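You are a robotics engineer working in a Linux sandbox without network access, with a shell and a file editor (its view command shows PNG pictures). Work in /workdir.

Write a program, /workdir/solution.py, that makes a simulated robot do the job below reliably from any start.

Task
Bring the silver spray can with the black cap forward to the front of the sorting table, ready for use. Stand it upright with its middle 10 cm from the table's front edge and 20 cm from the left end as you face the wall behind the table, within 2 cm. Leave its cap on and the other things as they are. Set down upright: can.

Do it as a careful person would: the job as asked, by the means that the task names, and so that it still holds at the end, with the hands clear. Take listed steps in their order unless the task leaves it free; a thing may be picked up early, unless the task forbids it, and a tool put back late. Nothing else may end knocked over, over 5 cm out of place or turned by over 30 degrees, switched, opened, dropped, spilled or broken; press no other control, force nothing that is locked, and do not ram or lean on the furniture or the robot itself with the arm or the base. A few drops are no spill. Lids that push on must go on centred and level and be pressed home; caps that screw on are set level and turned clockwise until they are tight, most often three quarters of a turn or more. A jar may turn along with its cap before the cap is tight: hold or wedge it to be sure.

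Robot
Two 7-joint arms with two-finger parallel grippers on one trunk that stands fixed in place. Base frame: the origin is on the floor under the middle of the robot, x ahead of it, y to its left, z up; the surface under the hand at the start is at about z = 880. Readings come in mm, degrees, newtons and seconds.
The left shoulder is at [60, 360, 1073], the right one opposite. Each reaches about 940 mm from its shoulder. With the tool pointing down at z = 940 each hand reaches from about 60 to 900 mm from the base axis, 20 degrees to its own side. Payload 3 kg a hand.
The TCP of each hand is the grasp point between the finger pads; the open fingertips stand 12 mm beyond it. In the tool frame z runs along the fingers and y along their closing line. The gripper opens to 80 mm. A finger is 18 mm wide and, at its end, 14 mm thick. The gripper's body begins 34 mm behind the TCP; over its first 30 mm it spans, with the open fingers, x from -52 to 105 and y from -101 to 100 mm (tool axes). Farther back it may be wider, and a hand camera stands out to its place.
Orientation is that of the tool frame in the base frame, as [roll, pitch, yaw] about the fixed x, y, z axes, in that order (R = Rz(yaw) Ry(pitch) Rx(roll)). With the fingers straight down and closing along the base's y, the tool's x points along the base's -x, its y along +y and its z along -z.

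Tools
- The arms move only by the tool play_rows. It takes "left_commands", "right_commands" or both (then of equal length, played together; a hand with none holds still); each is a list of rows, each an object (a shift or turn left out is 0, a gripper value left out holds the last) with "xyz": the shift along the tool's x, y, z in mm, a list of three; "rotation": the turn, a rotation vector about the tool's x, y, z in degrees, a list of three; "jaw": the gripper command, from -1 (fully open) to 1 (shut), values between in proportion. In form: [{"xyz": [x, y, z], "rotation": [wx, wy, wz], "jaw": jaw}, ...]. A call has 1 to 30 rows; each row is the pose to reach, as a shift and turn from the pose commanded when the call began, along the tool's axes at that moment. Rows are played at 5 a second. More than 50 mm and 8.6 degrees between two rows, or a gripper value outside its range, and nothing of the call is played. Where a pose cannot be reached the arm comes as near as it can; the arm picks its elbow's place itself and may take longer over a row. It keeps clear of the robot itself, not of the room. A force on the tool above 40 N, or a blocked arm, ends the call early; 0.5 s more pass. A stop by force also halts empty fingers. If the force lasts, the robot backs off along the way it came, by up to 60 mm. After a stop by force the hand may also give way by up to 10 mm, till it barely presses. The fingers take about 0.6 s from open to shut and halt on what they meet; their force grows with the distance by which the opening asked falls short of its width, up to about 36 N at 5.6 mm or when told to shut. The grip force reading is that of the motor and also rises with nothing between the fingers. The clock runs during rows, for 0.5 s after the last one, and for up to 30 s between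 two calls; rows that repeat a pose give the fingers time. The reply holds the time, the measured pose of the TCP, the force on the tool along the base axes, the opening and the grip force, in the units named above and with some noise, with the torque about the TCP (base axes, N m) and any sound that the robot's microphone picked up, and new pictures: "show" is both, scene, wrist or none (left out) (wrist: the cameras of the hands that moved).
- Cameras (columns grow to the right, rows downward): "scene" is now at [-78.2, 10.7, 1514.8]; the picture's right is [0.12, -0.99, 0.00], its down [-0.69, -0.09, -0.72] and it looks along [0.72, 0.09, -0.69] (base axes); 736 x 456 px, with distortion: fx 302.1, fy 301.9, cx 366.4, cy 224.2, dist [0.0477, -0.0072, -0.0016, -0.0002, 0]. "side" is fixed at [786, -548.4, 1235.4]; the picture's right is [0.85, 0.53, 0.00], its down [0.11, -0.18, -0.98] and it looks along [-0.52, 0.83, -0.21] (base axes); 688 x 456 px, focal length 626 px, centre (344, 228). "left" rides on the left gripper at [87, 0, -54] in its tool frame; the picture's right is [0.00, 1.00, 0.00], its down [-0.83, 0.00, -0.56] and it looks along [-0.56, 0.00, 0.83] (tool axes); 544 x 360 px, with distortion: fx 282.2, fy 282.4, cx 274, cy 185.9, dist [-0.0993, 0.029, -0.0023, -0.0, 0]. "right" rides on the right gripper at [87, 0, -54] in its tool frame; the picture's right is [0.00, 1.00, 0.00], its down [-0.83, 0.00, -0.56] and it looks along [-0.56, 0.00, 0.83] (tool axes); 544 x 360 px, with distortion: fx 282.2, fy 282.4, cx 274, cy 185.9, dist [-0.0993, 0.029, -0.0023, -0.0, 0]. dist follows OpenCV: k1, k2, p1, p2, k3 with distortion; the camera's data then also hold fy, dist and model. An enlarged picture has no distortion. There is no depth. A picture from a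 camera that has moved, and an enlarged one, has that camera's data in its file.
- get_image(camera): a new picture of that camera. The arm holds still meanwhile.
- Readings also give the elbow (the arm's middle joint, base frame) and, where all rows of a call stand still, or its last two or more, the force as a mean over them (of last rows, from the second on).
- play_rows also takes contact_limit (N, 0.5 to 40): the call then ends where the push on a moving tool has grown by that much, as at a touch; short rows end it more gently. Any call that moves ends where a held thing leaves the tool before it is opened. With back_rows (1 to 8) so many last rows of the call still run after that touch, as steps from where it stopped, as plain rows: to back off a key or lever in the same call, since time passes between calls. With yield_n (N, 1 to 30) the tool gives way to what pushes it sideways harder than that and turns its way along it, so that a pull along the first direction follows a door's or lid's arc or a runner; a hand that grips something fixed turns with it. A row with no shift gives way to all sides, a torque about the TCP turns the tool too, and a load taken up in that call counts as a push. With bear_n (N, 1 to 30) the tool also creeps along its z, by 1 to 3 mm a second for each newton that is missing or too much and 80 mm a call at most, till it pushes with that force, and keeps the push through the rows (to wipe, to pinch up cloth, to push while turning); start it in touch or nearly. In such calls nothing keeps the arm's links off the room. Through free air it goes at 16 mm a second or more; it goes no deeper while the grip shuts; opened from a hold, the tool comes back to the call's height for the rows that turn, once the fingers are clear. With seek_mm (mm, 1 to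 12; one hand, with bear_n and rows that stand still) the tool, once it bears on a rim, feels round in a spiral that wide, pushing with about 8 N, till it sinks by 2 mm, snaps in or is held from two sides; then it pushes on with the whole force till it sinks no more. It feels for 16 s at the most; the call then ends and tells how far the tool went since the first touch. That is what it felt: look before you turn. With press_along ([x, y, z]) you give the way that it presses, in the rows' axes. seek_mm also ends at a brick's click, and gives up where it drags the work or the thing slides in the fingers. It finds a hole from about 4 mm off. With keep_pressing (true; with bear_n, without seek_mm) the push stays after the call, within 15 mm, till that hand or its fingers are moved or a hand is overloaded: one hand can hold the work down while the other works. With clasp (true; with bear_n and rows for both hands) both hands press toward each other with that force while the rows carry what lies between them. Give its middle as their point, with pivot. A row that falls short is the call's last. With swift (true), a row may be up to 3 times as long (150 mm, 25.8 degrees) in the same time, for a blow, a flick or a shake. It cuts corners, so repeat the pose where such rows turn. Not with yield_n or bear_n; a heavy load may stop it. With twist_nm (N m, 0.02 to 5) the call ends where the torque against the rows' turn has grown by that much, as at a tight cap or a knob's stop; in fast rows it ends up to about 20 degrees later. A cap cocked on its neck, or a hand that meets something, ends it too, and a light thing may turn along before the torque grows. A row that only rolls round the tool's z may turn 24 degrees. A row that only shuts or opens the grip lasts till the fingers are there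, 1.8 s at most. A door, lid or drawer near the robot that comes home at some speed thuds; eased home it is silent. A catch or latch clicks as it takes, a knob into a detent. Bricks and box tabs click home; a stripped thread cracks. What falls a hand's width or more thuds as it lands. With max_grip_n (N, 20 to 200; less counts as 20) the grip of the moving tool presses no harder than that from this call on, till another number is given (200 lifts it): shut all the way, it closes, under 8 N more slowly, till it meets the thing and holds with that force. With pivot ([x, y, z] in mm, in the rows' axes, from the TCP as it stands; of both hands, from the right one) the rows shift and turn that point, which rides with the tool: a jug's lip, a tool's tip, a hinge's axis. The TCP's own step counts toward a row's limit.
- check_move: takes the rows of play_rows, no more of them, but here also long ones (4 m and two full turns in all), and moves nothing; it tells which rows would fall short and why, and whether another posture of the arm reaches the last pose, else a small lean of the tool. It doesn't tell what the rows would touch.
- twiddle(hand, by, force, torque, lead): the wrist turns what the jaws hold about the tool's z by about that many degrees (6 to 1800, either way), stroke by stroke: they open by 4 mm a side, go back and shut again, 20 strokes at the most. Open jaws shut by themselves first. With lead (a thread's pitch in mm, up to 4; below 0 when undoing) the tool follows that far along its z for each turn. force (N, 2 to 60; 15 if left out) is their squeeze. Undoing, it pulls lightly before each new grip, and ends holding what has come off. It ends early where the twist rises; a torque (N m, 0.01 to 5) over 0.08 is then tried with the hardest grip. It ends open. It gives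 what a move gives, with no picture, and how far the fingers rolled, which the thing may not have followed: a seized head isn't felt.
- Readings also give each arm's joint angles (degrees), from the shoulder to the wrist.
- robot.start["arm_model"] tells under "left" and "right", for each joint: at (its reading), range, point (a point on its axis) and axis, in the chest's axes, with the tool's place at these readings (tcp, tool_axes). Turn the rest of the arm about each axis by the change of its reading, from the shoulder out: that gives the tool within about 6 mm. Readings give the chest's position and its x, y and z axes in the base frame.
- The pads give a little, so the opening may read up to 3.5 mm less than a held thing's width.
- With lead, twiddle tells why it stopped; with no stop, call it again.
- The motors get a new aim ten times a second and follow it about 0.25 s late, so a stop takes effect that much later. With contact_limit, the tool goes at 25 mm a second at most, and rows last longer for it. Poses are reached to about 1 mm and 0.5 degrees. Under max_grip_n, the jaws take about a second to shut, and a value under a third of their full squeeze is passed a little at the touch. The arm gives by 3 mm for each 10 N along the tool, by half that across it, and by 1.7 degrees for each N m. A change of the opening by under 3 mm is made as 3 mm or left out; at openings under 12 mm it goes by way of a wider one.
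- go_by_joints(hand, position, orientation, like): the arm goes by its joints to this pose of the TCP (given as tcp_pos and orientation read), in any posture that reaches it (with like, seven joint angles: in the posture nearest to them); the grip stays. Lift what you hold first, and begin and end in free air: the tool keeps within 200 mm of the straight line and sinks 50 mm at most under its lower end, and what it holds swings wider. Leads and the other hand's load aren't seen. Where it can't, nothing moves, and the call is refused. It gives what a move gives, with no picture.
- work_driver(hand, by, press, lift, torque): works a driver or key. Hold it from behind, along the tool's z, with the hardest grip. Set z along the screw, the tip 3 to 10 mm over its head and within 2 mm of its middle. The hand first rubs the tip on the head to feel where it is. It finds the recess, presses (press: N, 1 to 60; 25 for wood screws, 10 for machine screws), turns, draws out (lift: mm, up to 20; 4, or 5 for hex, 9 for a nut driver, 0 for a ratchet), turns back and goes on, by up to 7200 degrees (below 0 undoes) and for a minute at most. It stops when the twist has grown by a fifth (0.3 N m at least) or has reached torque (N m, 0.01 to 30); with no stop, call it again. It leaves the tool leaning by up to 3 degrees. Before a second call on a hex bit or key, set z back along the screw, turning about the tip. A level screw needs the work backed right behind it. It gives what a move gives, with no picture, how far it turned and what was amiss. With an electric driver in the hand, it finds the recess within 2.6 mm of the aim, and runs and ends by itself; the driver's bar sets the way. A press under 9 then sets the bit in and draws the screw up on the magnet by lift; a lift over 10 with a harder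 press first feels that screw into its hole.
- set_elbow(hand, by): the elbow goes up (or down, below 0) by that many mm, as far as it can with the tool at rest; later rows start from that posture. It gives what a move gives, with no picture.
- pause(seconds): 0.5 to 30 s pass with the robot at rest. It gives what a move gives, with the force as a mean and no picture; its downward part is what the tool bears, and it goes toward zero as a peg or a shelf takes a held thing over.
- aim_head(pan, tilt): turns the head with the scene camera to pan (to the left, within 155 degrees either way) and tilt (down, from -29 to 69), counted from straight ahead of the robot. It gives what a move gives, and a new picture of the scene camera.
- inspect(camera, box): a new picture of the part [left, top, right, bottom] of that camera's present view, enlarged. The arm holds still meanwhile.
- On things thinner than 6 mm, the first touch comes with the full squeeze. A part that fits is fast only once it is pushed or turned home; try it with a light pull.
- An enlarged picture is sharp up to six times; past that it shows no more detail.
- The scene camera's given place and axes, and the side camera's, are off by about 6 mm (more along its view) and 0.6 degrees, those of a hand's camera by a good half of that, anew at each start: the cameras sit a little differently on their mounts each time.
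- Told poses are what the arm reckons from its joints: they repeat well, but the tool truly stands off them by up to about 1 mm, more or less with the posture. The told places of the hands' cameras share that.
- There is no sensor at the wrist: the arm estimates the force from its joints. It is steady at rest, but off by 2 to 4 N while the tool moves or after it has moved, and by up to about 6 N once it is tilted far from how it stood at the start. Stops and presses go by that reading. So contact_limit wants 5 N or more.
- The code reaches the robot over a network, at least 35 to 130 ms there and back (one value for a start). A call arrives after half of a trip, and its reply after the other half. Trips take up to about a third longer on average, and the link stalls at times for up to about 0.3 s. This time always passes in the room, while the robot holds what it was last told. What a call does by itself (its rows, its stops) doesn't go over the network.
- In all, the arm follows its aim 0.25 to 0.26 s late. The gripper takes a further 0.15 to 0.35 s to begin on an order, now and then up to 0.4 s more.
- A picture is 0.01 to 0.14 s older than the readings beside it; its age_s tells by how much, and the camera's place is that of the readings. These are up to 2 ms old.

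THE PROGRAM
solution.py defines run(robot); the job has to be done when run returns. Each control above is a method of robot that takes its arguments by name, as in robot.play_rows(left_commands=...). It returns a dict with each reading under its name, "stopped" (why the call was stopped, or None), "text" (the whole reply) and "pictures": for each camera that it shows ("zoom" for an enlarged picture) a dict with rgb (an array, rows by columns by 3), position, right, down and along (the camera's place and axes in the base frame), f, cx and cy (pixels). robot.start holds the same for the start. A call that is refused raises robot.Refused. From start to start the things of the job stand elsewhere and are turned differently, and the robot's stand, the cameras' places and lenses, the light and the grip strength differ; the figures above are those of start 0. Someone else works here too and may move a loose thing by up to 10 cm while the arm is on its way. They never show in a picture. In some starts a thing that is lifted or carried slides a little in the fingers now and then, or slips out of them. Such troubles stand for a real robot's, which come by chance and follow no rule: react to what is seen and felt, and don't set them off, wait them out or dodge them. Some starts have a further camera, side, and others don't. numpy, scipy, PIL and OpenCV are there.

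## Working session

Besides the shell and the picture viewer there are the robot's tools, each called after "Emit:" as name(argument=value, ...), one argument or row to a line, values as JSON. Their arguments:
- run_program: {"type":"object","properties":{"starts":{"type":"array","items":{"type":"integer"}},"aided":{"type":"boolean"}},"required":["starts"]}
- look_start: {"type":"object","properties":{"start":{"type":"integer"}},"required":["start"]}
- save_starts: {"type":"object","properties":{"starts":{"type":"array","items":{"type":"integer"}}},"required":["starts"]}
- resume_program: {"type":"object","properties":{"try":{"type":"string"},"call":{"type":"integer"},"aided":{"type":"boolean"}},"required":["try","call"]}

Start 0 reads:
time_s: 0.0
left_tcp_pos: [577.8, 206.0, 1103.7]
left_orientation: [180.0, 0.0, 179.9]
left_ft_force: [0.0, 0.0, 0.0]
left_moment: [0.0, 0.0, 0.0]
left_finger_gap: 80.0
left_finger_force: 0.0
left_joint angles: [12.1, -2.7, 4.4, 116.8, 0.2, 65.9, 16.3]
left_elbow: [124.9, 339.9, 1392.0]
right_tcp_pos: [510.6, -163.0, 1187.4]
right_orientation: [180.0, 0.0, -180.0]
right_ft_force: [0.0, 0.0, 0.0]
right_moment: [0.0, 0.0, 0.0]
right_finger_gap: 80.0
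right_finger_force: 0.0
right_joint angles: [14.7, -12.8, 8.0, 115.5, 1.8, 77.1, 22.1]
right_elbow: [65.7, -346.0, 1399.1]
chest position: [-0.0, 0.2, 1073.2]
chest axes: [[1.0, -0.0004, 0.0], [0.0004, 1.0, 0.0], [0.0, 0.0, 1.0]]
head pan, tilt: [7.1, 43.8]
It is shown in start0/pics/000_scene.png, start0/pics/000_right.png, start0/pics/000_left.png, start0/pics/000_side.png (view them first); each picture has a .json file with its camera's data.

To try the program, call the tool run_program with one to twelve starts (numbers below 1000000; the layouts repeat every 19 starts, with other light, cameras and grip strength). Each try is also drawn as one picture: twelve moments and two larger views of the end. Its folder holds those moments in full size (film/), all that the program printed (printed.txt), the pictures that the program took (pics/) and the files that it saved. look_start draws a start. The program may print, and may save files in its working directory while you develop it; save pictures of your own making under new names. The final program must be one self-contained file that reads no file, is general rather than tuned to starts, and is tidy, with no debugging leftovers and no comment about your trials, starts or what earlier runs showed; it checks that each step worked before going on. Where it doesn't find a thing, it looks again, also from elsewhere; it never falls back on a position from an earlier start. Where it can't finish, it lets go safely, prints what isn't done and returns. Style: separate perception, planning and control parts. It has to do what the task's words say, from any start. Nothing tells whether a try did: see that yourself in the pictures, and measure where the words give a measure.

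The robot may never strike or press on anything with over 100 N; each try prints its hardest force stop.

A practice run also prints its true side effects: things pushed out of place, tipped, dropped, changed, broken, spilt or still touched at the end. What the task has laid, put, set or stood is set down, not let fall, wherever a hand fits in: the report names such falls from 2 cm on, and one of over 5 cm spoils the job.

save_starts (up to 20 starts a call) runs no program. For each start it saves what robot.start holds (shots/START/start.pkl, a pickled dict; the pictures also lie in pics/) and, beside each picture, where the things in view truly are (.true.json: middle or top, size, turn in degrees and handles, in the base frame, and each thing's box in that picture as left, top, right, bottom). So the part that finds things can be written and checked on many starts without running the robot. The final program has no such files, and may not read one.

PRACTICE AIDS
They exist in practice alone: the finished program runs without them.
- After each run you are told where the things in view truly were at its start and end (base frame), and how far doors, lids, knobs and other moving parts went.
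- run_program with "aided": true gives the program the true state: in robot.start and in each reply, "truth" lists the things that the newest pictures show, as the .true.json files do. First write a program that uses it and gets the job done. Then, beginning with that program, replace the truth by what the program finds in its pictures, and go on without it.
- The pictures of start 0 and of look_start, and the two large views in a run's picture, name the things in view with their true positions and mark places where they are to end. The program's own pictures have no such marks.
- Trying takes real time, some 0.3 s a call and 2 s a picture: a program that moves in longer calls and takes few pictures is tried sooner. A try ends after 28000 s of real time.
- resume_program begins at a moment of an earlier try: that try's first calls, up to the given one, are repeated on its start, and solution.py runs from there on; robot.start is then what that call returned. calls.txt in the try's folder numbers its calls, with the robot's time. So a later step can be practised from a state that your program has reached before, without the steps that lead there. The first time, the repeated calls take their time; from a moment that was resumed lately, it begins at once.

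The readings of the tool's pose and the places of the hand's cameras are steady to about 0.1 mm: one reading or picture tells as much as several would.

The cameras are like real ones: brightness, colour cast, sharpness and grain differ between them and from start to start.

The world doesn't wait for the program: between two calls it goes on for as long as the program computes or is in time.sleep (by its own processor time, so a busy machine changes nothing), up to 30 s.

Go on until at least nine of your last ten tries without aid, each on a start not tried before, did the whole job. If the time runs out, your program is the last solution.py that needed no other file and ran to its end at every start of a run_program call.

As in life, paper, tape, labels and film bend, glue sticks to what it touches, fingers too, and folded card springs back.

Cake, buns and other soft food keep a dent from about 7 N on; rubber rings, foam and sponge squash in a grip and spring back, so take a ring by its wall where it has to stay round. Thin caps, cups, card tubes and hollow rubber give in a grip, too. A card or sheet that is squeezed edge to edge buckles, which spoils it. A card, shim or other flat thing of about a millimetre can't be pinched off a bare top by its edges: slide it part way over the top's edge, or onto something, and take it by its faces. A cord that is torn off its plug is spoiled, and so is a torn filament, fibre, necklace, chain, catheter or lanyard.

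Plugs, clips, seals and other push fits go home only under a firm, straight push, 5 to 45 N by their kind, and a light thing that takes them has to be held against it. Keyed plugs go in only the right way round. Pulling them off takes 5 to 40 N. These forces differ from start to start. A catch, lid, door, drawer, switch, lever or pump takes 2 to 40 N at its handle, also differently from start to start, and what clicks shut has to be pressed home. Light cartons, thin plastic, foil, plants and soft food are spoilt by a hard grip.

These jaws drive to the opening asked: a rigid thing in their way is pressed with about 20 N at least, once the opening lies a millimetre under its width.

```bash
cd /workdir; ls -laR . | head -50; cat start0/pics/000_scene.json; nproc; free -g; python3 -V
```

```text
.:
total 16
drwxr-xr-x  4 agent agent 4096 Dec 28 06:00 .
drwxr-xr-x 22 root  root  4096 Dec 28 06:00 ..
drwxr-xr-x  2 agent agent 4096 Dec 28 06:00 pics
drwxr-xr-x  3 agent agent 4096 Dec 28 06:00 start0

./pics:
total 8
drwxr-xr-x 2 agent agent 4096 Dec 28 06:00 .
drwxr-xr-x 4 agent agent 4096 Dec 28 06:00 ..

./start0:
total 12
drwxr-xr-x 3 agent agent 4096 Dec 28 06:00 .
drwxr-xr-x 4 agent agent 4096 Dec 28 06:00 ..
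drwxr-xr-x 2 agent agent 4096 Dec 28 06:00 pics

./start0/pics:
total 1380
drwxr-xr-x 2 agent agent   4096 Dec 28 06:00 .
drwxr-xr-x 3 agent agent   4096 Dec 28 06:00 ..
-rw-r--r-- 1 agent agent    271 Jan  1  1970 000_left.json
-rw-r--r-- 1 agent agent 237291 Jan  1  1970 000_left.png
-rw-r--r-- 1 agent agent    272 Jan  1  1970 000_right.json
-rw-r--r-- 1 agent agent 257156 Jan  1  1970 000_right.png
-rw-r--r-- 1 agent agent    273 Jan  1  1970 000_scene.json
-rw-r--r-- 1 agent agent 441425 Jan  1  1970 000_scene.png
-rw-r--r-- 1 agent agent    195 Jan  1  1970 000_side.json
-rw-r--r-- 1 agent agent 447304 Jan  1  1970 000_side.png
{"position": [-78.2, 10.7, 1514.8], "right": [0.1233, -0.9924, 0.0], "down": [-0.6866, -0.0853, -0.722], "along": [0.7165, 0.089, -0.6919], "f": 302.1, "cx": 366.4, "cy": 224.2, "fy": 301.9, "dist": [0.0477, -0.0072, -0.0016, -0.0002, 0], "model": "radial", "age_s": 0.018}2
               total        used        free      shared  buff/cache   available
Mem:               3           0           3           0           0           3
Swap:              0           0           0
Python 3.13.15
```

View /workdir/start0/pics/000_scene.png

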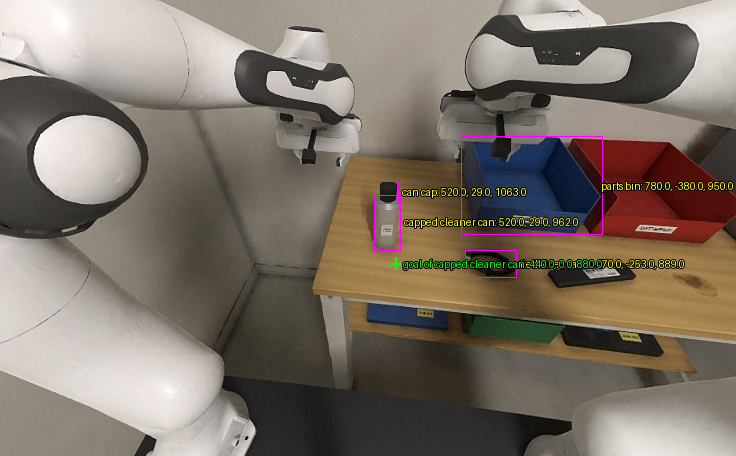

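View /workdir/start0/pics/000_right.png

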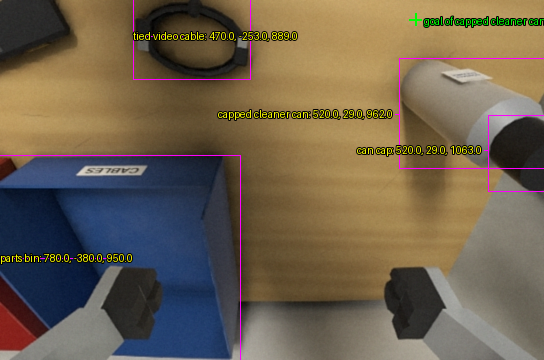

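View /workdir/start0/pics/000_left.png

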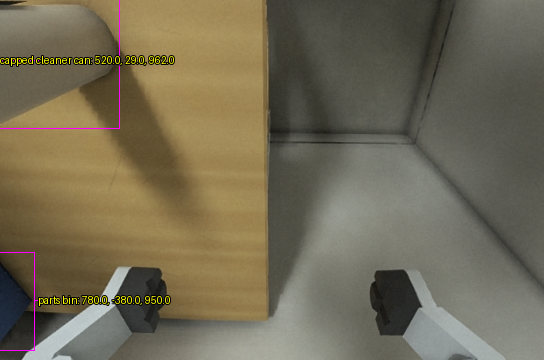

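View /workdir/start0/pics/000_side.png

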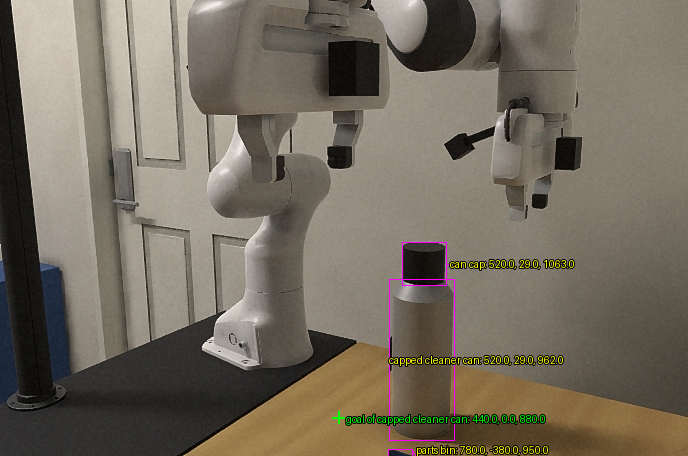

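Emit:
save_starts(
  starts=[0,1,2,3,4,5,6,7,8,9,10,11,12,13,14,15,16,17,18],
)

```text
shots/0: start.pkl, pics/000_scene.true.json, pics/000_right.true.json, pics/000_left.true.json, pics/000_side.true.json
shots/1: start.pkl, pics/000_scene.true.json, pics/000_right.true.json, pics/000_left.true.json, pics/000_side.true.json
shots/2: start.pkl, pics/000_scene.true.json, pics/000_right.true.json, pics/000_left.true.json, pics/000_side.true.json
shots/3: start.pkl, pics/000_scene.true.json, pics/000_right.true.json, pics/000_left.true.json, pics/000_side.true.json
shots/4: start.pkl, pics/000_scene.true.json, pics/000_right.true.json, pics/000_left.true.json, pics/000_side.true.json
shots/5: start.pkl, pics/000_scene.true.json, pics/000_right.true.json, pics/000_left.true.json, pics/000_side.true.json
shots/6: start.pkl, pics/000_scene.true.json, pics/000_right.true.json, pics/000_left.true.json, pics/000_side.true.json
shots/7: start.pkl, pics/000_scene.true.json, pics/000_right.true.json, pics/000_left.true.json, pics/000_side.true.json
shots/8: start.pkl, pics/000_scene.true.json, pics/000_right.true.json, pics/000_left.true.json, pics/000_side.true.json
shots/9: start.pkl, pics/000_scene.true.json, pics/000_right.true.json, pics/000_left.true.json, pics/000_side.true.json
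shots/10: start.pkl, pics/000_scene.true.json, pics/000_right.true.json, pics/000_left.true.json, pics/000_side.true.json
shots/11: start.pkl, pics/000_scene.true.json, pics/000_right.true.json, pics/000_left.true.json, pics/000_side.true.json
shots/12: start.pkl, pics/000_scene.true.json, pics/000_right.true.json, pics/000_left.true.json, pics/000_side.true.json
shots/13: start.pkl, pics/000_scene.true.json, pics/000_right.true.json, pics/000_left.true.json, pics/000_side.true.json
shots/14: start.pkl, pics/000_scene.true.json, pics/000_right.true.json, pics/000_left.true.json, pics/000_side.true.json
shots/15: start.pkl, pics/000_scene.true.json, pics/000_right.true.json, pics/000_left.true.json, pics/000_side.true.json
shots/16: start.pkl, pics/000_scene.true.json, pics/000_right.true.json, pics/000_left.true.json, pics/000_side.true.json
shots/17: start.pkl, pics/000_scene.true.json, pics/000_right.true.json, pics/000_left.true.json, pics/000_side.true.json
shots/18: start.pkl, pics/000_scene.true.json, pics/000_right.true.json, pics/000_left.true.json, pics/000_side.true.json
```

```bash
cd /workdir; ls -R shots/0; cat shots/0/pics/000_scene.true.json; echo; python3 -c "
import pickle,pprint
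d=pickle.load(open('shots/0/start.pkl','rb'))
for k,v in d.items():
    if k=='pictures':
        for c,p in v.items(): print(c,{a:(b if a!='rgb' else b.shape) for a,b in p.items()})
    else: print(k,':',v)
"
python3 -c "
from PIL import Image
import glob
for j,rng in enumerate([range(0,6),range(6,12),range(12,19)]):
    W=Image.new('RGB',(736*2,456*((len(rng)+1)//2)))
    for k,i in enumerate(rng):
        W.paste(Image.open(f'shots/{i}/pics/000_scene.png'),(736*(k%2),456*(k//2)))
    W.save(f'pics/m{j}.png')
"
```

```text
shots/0:
pics
start.pkl

shots/0/pics:
000_left.json
000_left.png
000_left.true.json
000_right.json
000_right.png
000_right.true.json
000_scene.json
000_scene.png
000_scene.true.json
000_side.json
000_side.png
000_side.true.json
{"time_s": 0.0, "things": [{"name": "capped cleaner can", "centre": [520.0, 29.0, 962.0], "size": [64.0, 64.0, 165.0], "yaw": -82.0, "tilt": 0, "foot_top_z": [880.0, 1045.0], "box": [374, 195, 400, 250]}, {"name": "can cap", "centre": [520.0, 29.0, 1063.0], "size": [44.0, 44.0, 35.0], "yaw": -82.0, "tilt": 0, "foot_top_z": [1045.0, 1080.0], "box": [379, 181, 398, 203]}, {"name": "tied video cable", "centre": [470.0, -253.0, 889.0], "size": [128.0, 86.0, 19.0], "yaw": -100.0, "tilt": 0, "foot_top_z": [880.0, 899.0], "box": [465, 250, 516, 277]}, {"name": "parts bin", "centre": [780.0, -380.0, 950.0], "size": [290.0, 320.0, 140.0], "yaw": -90.0, "tilt": 0, "foot_top_z": [880.0, 1020.0], "box": [461, 136, 602, 234]}]}
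stopped : None
text : time_s: 0.0
left_tcp_pos: [577.8, 206.0, 1103.7]
left_orientation: [180.0, 0.0, 179.9]
left_ft_force: [0.0, 0.0, 0.0]
left_moment: [0.0, 0.0, 0.0]
left_finger_gap: 80.0
left_finger_force: 0.0
left_joint angles: [12.1, -2.7, 4.4, 116.8, 0.2, 65.9, 16.3]
left_elbow: [124.9, 339.9, 1392.0]
right_tcp_pos: [510.6, -163.0, 1187.4]
right_orientation: [180.0, 0.0, -180.0]
right_ft_force: [0.0, 0.0, 0.0]
right_moment: [0.0, 0.0, 0.0]
right_finger_gap: 80.0
right_finger_force: 0.0
right_joint angles: [14.7, -12.8, 8.0, 115.5, 1.8, 77.1, 22.1]
right_elbow: [65.7, -346.0, 1399.1]
chest position: [-0.0, 0.2, 1073.2]
chest axes: [[1.0, -0.0004, 0.0], [0.0004, 1.0, 0.0], [0.0, 0.0, 1.0]]
head pan, tilt: [7.1, 43.8]
time_s : 0.0
left_tcp_pos : [577.8, 206.0, 1103.7]
left_orientation : [180.0, 0.0, 179.9]
left_ft_force : [0.0, 0.0, 0.0]
left_moment : [0.0, 0.0, 0.0]
left_finger_gap : 80.0
left_finger_force : 0.0
left_joint angles : [12.1, -2.7, 4.4, 116.8, 0.2, 65.9, 16.3]
left_elbow : [124.9, 339.9, 1392.0]
right_tcp_pos : [510.6, -163.0, 1187.4]
right_orientation : [180.0, 0.0, -180.0]
right_ft_force : [0.0, 0.0, 0.0]
right_moment : [0.0, 0.0, 0.0]
right_finger_gap : 80.0
right_finger_force : 0.0
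right_joint angles : [14.7, -12.8, 8.0, 115.5, 1.8, 77.1, 22.1]
right_elbow : [65.7, -346.0, 1399.1]
chest position : [-0.0, 0.2, 1073.2]
chest axes : [[1.0, -0.0004, 0.0], [0.0004, 1.0, 0.0], [0.0, 0.0, 1.0]]
head pan, tilt : [7.1, 43.8]
scene {'position': array([ -78.2,   10.7, 1514.8]), 'right': array([ 0.1233, -0.9924,  0.    ]), 'down': array([-0.6866, -0.0853, -0.722 ]), 'along': array([ 0.7165,  0.089 , -0.6919]), 'f': 302.1, 'cx': 366.4, 'cy': 224.2, 'fy': 301.9, 'dist': array([ 0.0477, -0.0072, -0.0016, -0.0002,  0.    ]), 'model': 'radial', 'age_s': 0.018, 'rgb': (456, 736, 3)}
right {'position': array([ 423.4, -162.4, 1241. ]), 'right': array([ 6.e-04,  1.e+00, -6.e-04]), 'down': array([ 8.273e-01, -1.000e-04,  5.618e-01]), 'along': array([ 0.5618, -0.0009, -0.8273]), 'f': 282.2, 'cx': 274.0, 'cy': 185.9, 'fy': 282.4, 'dist': array([-0.0993,  0.029 , -0.0023, -0.    ,  0.    ]), 'model': 'radial', 'age_s': 0.026, 'rgb': (360, 544, 3)}
left {'position': array([ 491.1,  206.3, 1157.8]), 'right': array([ 1.6e-03,  1.0e+00, -8.0e-04]), 'down': array([ 0.8275, -0.0009,  0.5616]), 'along': array([ 0.5616, -0.0015, -0.8275]), 'f': 282.2, 'cx': 274.0, 'cy': 185.9, 'fy': 282.4, 'dist': array([-0.0993,  0.029 , -0.0023, -0.    ,  0.    ]), 'model': 'radial', 'age_s': 0.026, 'rgb': (360, 544, 3)}
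side {'position': array([ 786. , -548.4, 1235.4]), 'right': array([0.8499, 0.527 , 0.    ]), 'down': array([ 0.1097, -0.1769, -0.9781]), 'along': array([-0.5155,  0.8312, -0.2082]), 'f': 626.4, 'cx': 344.0, 'cy': 228.0, 'age_s': 0.058, 'rgb': (456, 688, 3)}
arm_model : {'left': {'at': [12.1, -2.66, 4.38, 116.79, 0.22, 65.86, 16.32], 'range': [[-164.0, 164.0], [-99.0, 99.0], [-164.0, 164.0], [6.0, 174.0], [-164.0, 164.0], [-33.0, 179.0], [-209.0, 119.0]], 'point': [[60.0, 360.0, 0.0], [60.0, 360.0, 0.0], [45.7, 363.1, 315.7], [124.7, 339.7, 319.5], [493.2, 231.1, 237.7], [493.2, 231.1, 237.7], [577.6, 206.2, 130.7]], 'axis': [[0.0, 0.0, -1.0], [0.2096, 0.9778, 0.0], [0.0453, -0.0097, -0.9989], [0.2835, 0.959, 0.0035], [-0.8755, 0.2573, 0.409], [0.282, 0.9594, 0.0001], [0.0001, -0.0001, 1.0]], 'slides': [False, False, False, False, False, False, False], 'tcp': [577.6, 206.3, 30.7], 'tool_axes': [[-1.0, 0.001, 0.0001], [0.001, 1.0, 0.0001], [-0.0001, 0.0001, -1.0]]}, 'right': {'at': [14.72, -12.8, 8.02, 115.51, 1.83, 77.14, 22.11], 'range': [[-164.0, 164.0], [-99.0, 99.0], [-164.0, 164.0], [6.0, 174.0], [-164.0, 164.0], [-33.0, 179.0], [-209.0, 119.0]], 'point': [[60.0, -360.0, 0.0], [60.0, -360.0, 0.0], [-7.7, -377.8, 308.1], [66.4, -346.4, 326.2], [429.2, -196.0, 321.5], [429.2, -196.0, 321.5], [510.8, -162.8, 214.5]], 'axis': [[0.0, 0.0, 1.0], [-0.254, 0.9672, 0.0], [-0.2143, -0.0563, 0.9751], [-0.3832, 0.9232, -0.0309], [0.9032, 0.3674, -0.2219], [-0.3768, 0.9263, 0.0002], [0.0005, 0.0004, -1.0]], 'slides': [False, False, False, False, False, False, False], 'tcp': [510.8, -162.8, 114.5], 'tool_axes': [[-1.0, -0.0004, -0.0005], [-0.0004, 1.0, 0.0004], [0.0005, 0.0004, -1.0]]}}
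```

View /workdir/pics/m0.png

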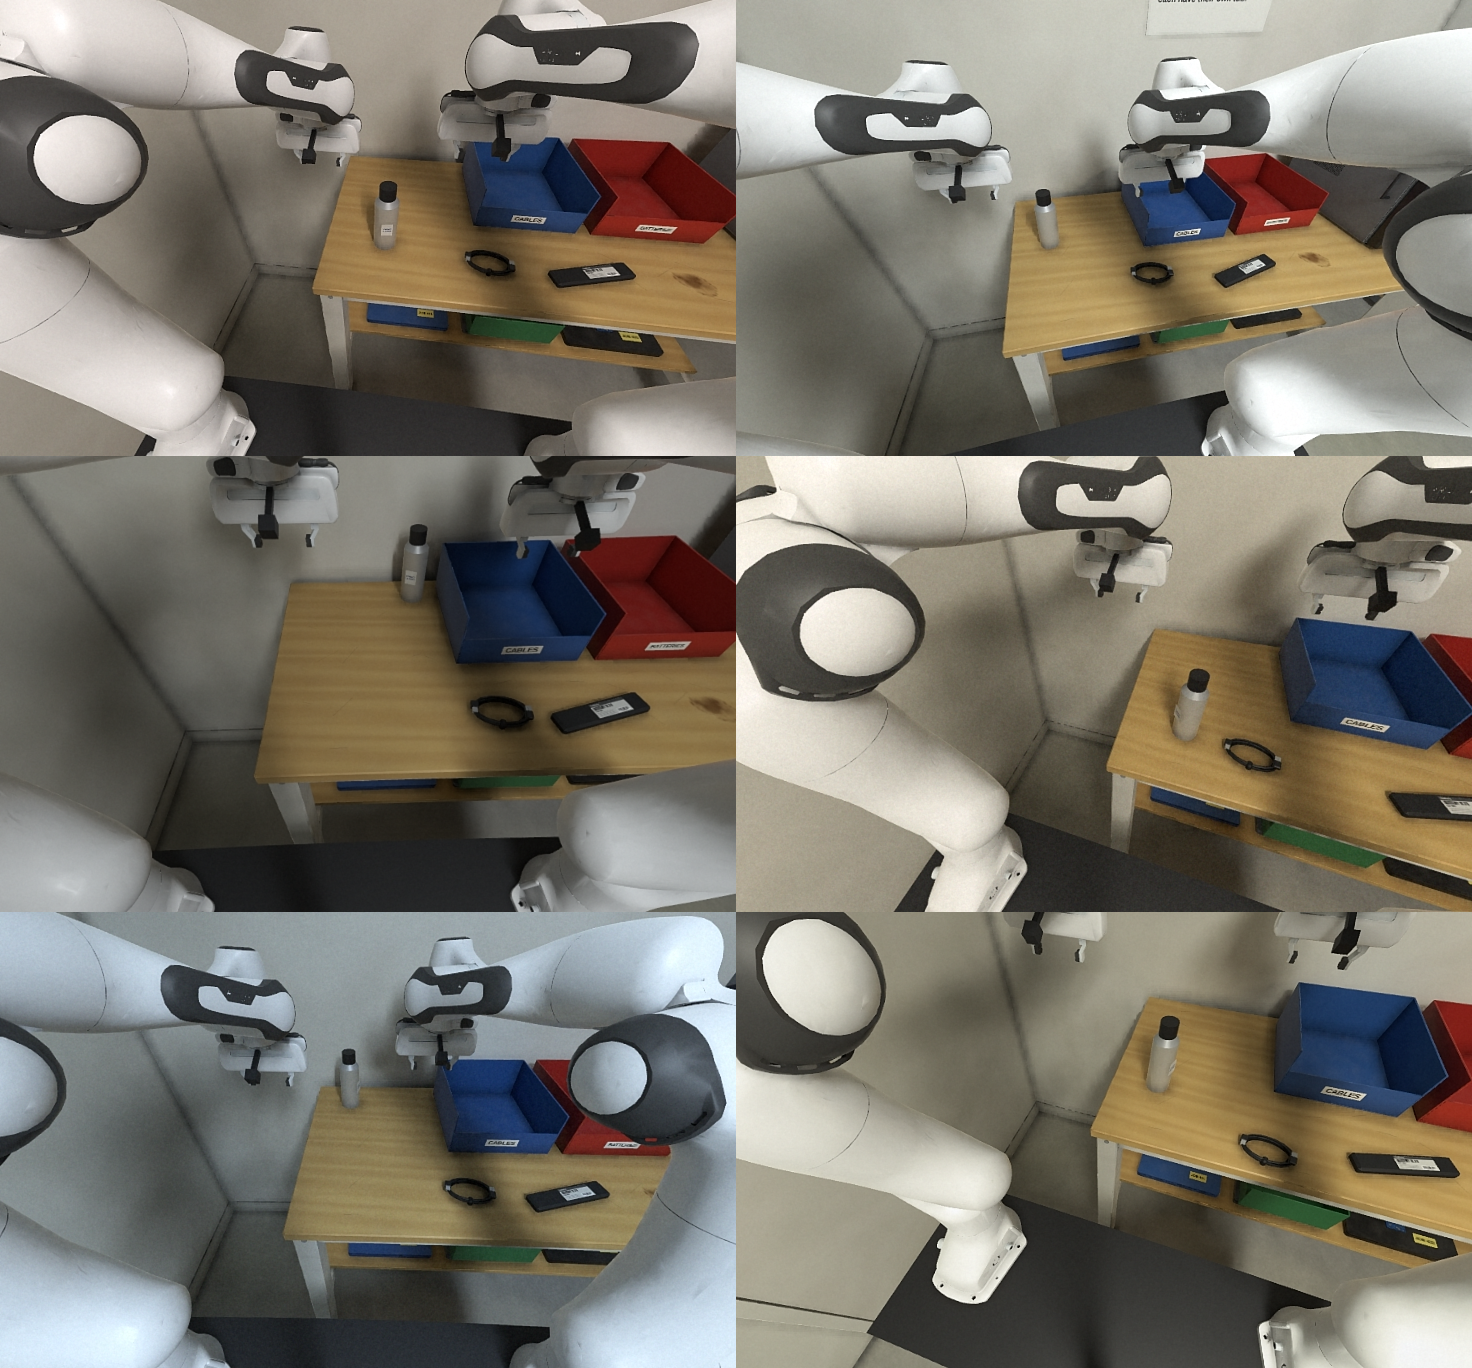

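View /workdir/pics/m1.png

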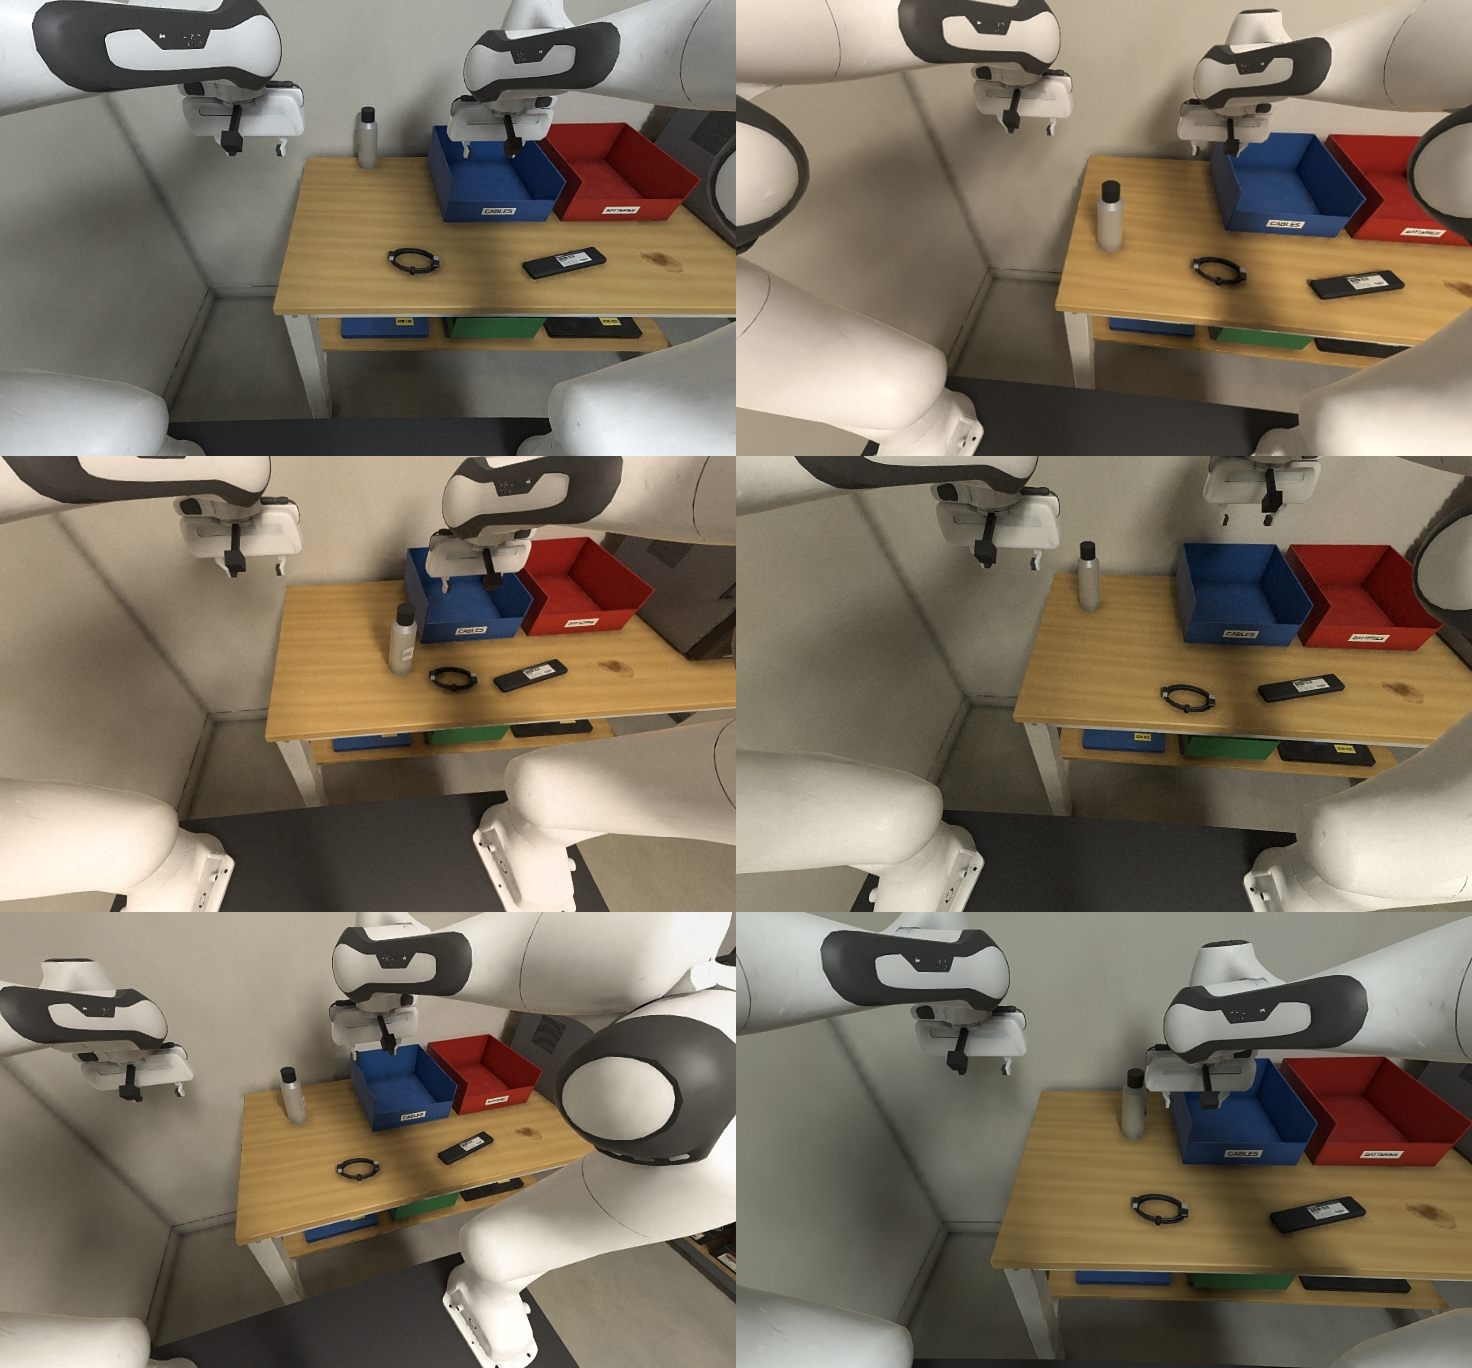

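View /workdir/pics/m2.png

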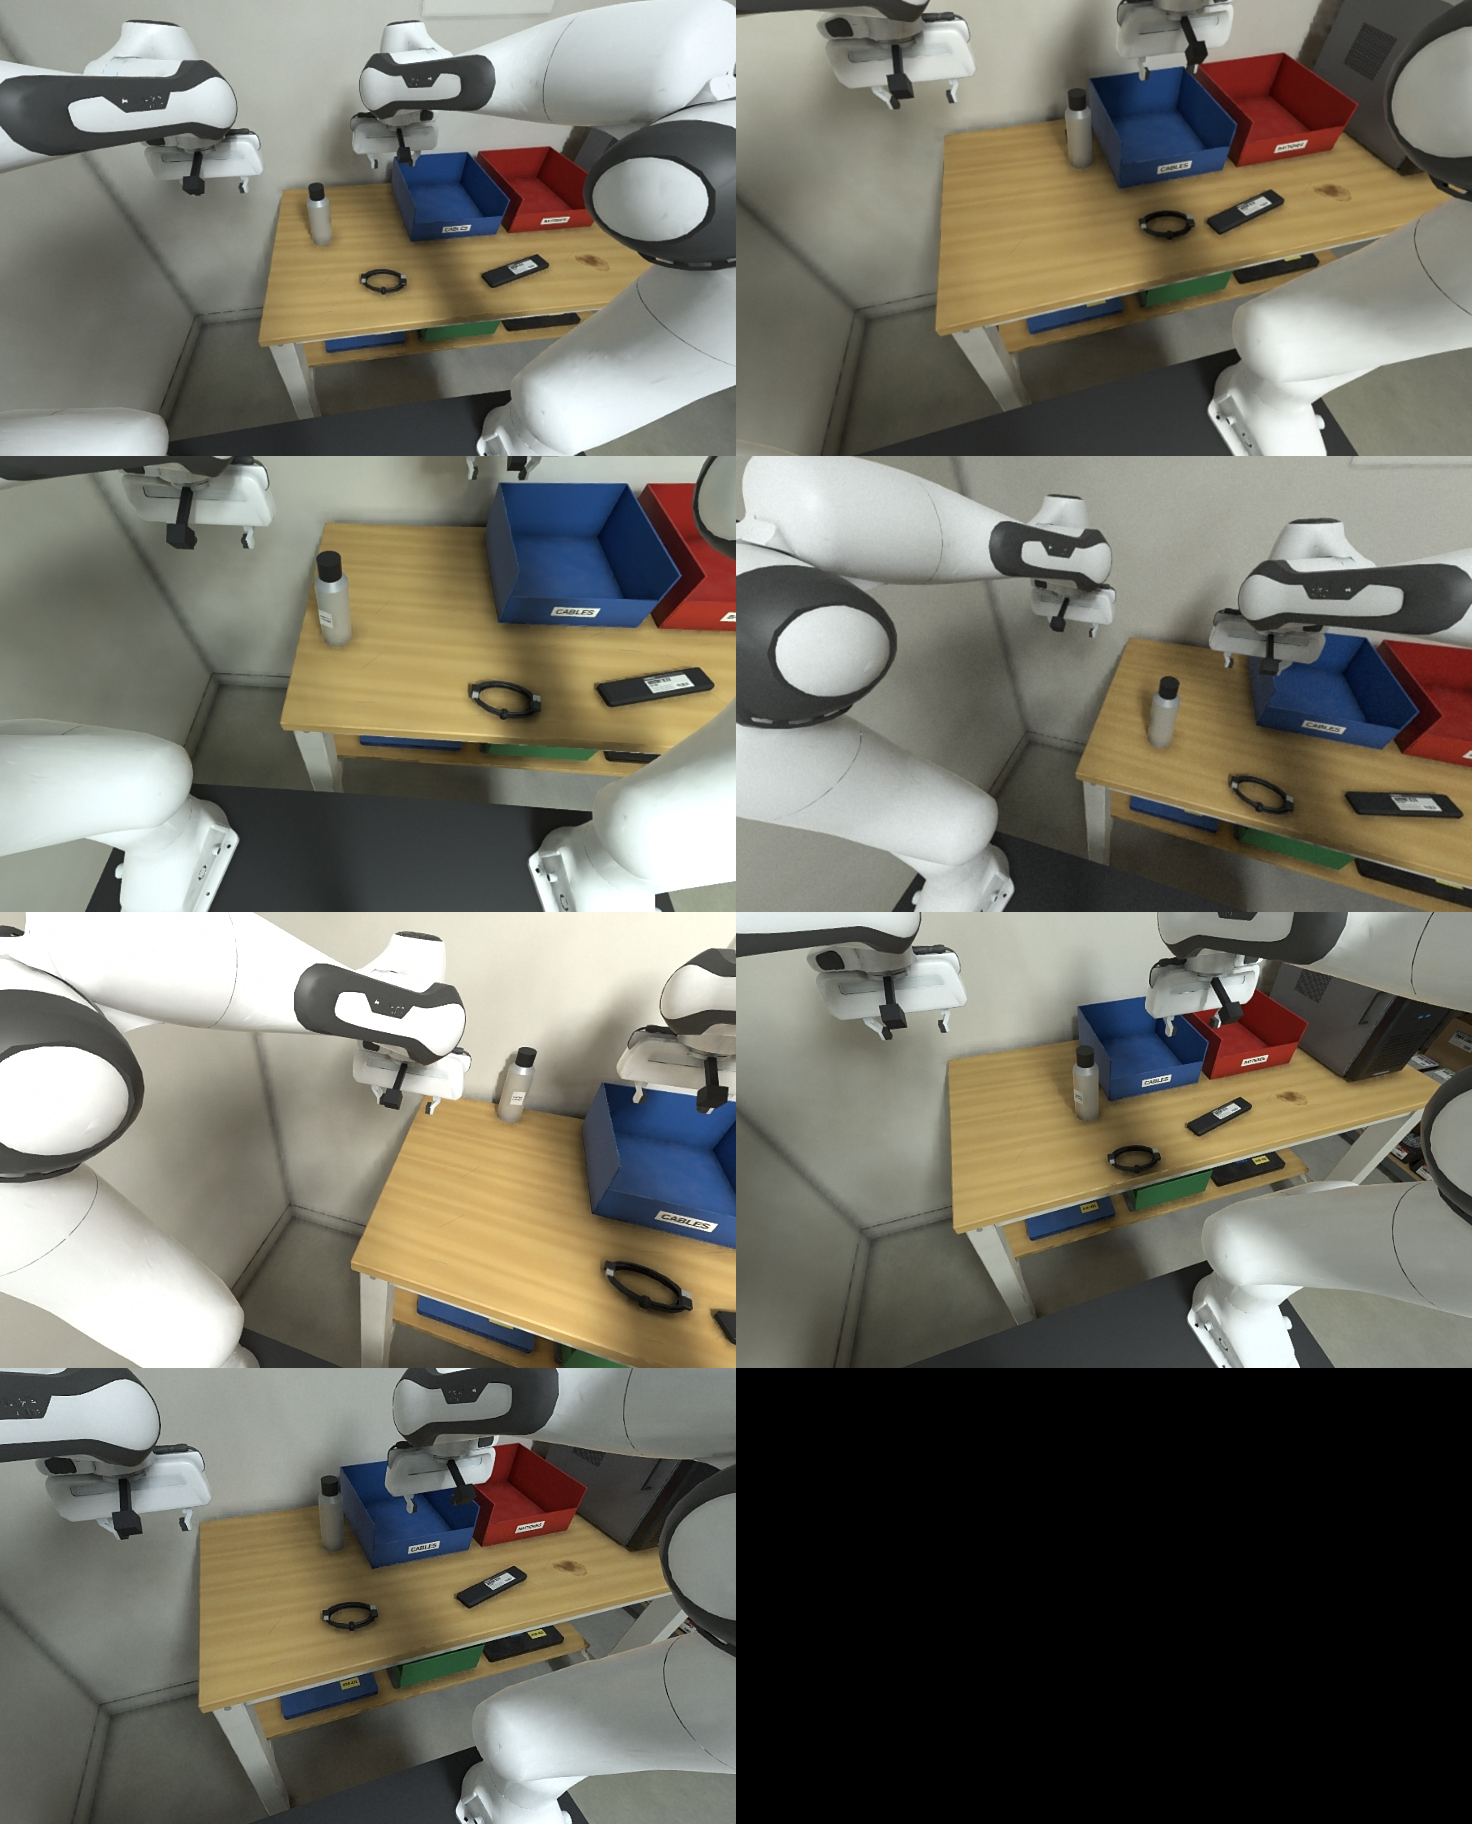

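```bash
cd /workdir; python3 -c "
import pickle,json,numpy as np
for i in range(19):
    d=pickle.load(open(f'shots/{i}/start.pkl','rb'))
    T={}
    for c in d['pictures']:
        for t in json.load(open(f'shots/{i}/pics/000_{c}.true.json'))['things']: T[t['name']]=t
    print(i,'L',d['left_tcp_pos'],d['left_orientation'],'R',d['right_tcp_pos'],d['right_orientation'],'head',d['head pan, tilt'],'chest',d['chest position'], list(d['pictures']))
    p=d['pictures']['scene']; print('    scene',p['position'],p['f'],p['rgb'].shape,p.get('dist'),p.get('model'), 'L f',d['pictures']['left']['f'], d['pictures']['left']['rgb'].shape)
    for n,t in T.items(): print('    ',n,t['centre'],t['size'],t['yaw'],t['foot_top_z'])
"
```

```text
0 L [577.8, 206.0, 1103.7] [180.0, 0.0, 179.9] R [510.6, -163.0, 1187.4] [180.0, 0.0, -180.0] head [7.1, 43.8] chest [-0.0, 0.2, 1073.2] ['scene', 'right', 'left', 'side']
    scene [ -78.2   10.7 1514.8] 302.1 (456, 736, 3) [ 0.0477 -0.0072 -0.0016 -0.0002  0.    ] radial L f 282.2 (360, 544, 3)
     capped cleaner can [520.0, 29.0, 962.0] [64.0, 64.0, 165.0] -82.0 [880.0, 1045.0]
     can cap [520.0, 29.0, 1063.0] [44.0, 44.0, 35.0] -82.0 [1045.0, 1080.0]
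     tied video cable [470.0, -253.0, 889.0] [128.0, 86.0, 19.0] -100.0 [880.0, 899.0]
     parts bin [780.0, -380.0, 950.0] [290.0, 320.0, 140.0] -90.0 [880.0, 1020.0]
1 L [558.0, 182.3, 1144.7] [-180.0, 0.0, 179.9] R [494.8, -268.5, 1153.3] [-180.0, 0.0, 179.9] head [-10.8, 38.7] chest [-0.0, -0.1, 1073.1] ['scene', 'right', 'left', 'side']
    scene [ -75.1  -17.  1522.6] 279.0 (456, 736, 3) [ 0.0477 -0.0072 -0.0016 -0.0002  0.    ] radial L f 282.2 (360, 544, 3)
     capped cleaner can [651.0, 23.0, 962.0] [64.0, 64.0, 165.0] -1.0 [880.0, 1045.0]
     can cap [651.0, 23.0, 1063.0] [44.0, 44.0, 35.0] -1.0 [1045.0, 1080.0]
     tied video cable [452.0, -270.0, 889.0] [128.0, 86.0, 19.0] -100.0 [880.0, 899.0]
     parts bin [730.0, -430.0, 950.0] [290.0, 320.0, 140.0] -90.0 [880.0, 1020.0]
     laptop battery [410.0, -550.0, 890.0] [205.0, 48.0, 20.0] -75.0 [880.0, 900.0]
2 L [541.6, 127.4, 1186.8] [180.0, 0.0, 180.0] R [539.6, -358.1, 1157.5] [-180.0, 0.0, 180.0] head [-2.3, 48.4] chest [-0.0, 0.0, 1073.0] ['scene', 'right', 'left', 'side']
    scene [ -81.7   -3.4 1507.9] 361.2 (456, 736, 3) [ 0.0477 -0.0072 -0.0016 -0.0002  0.    ] radial L f 282.2 (360, 544, 3)
     capped cleaner can [799.0, -159.0, 962.0] [64.0, 64.0, 165.0] -113.0 [880.0, 1045.0]Traceback (most recent call last):
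  File "<string>", line 10, in <module>
    for n,t in T.items(): print('    ',n,t['centre'],t['size'],t['yaw'],t['foot_top_z'])
                                         ~^^^^^^^^^^
KeyError: 'centre'
```

Emit:
look_start(
  start=2,
)

```text
time_s: 0.0
left_tcp_pos: [541.6, 127.4, 1186.8]
left_orientation: [180.0, 0.0, 180.0]
left_ft_force: [0.0, 0.0, 0.0]
left_moment: [0.0, 0.0, 0.0]
left_finger_gap: 80.0
left_finger_force: 0.1
left_joint angles: [19.6, -5.1, 5.9, 107.4, 0.5, 77.7, 25.4]
left_elbow: [107.0, 334.0, 1395.0]
right_tcp_pos: [539.6, -358.1, 1157.5]
right_orientation: [-180.0, 0.0, 180.0]
right_ft_force: [0.0, 0.0, 0.0]
right_moment: [0.0, 0.0, 0.0]
right_finger_gap: 80.0
right_finger_force: 0.1
right_joint angles: [0.8, -14.6, -0.5, 121.8, -0.1, 72.8, 0.3]
right_elbow: [59.9, -361.1, 1399.9]
chest position: [-0.0, 0.0, 1073.0]
chest axes: [[1.0, 0.0, 0.0], [0.0, 1.0, 0.0], [0.0, 0.0, 1.0]]
head pan, tilt: [-2.3, 48.4]
pictures: runs/002_start2/pics/000_scene.png, runs/002_start2/pics/000_right.png, runs/002_start2/pics/000_left.png, runs/002_start2/pics/000_side.png
```

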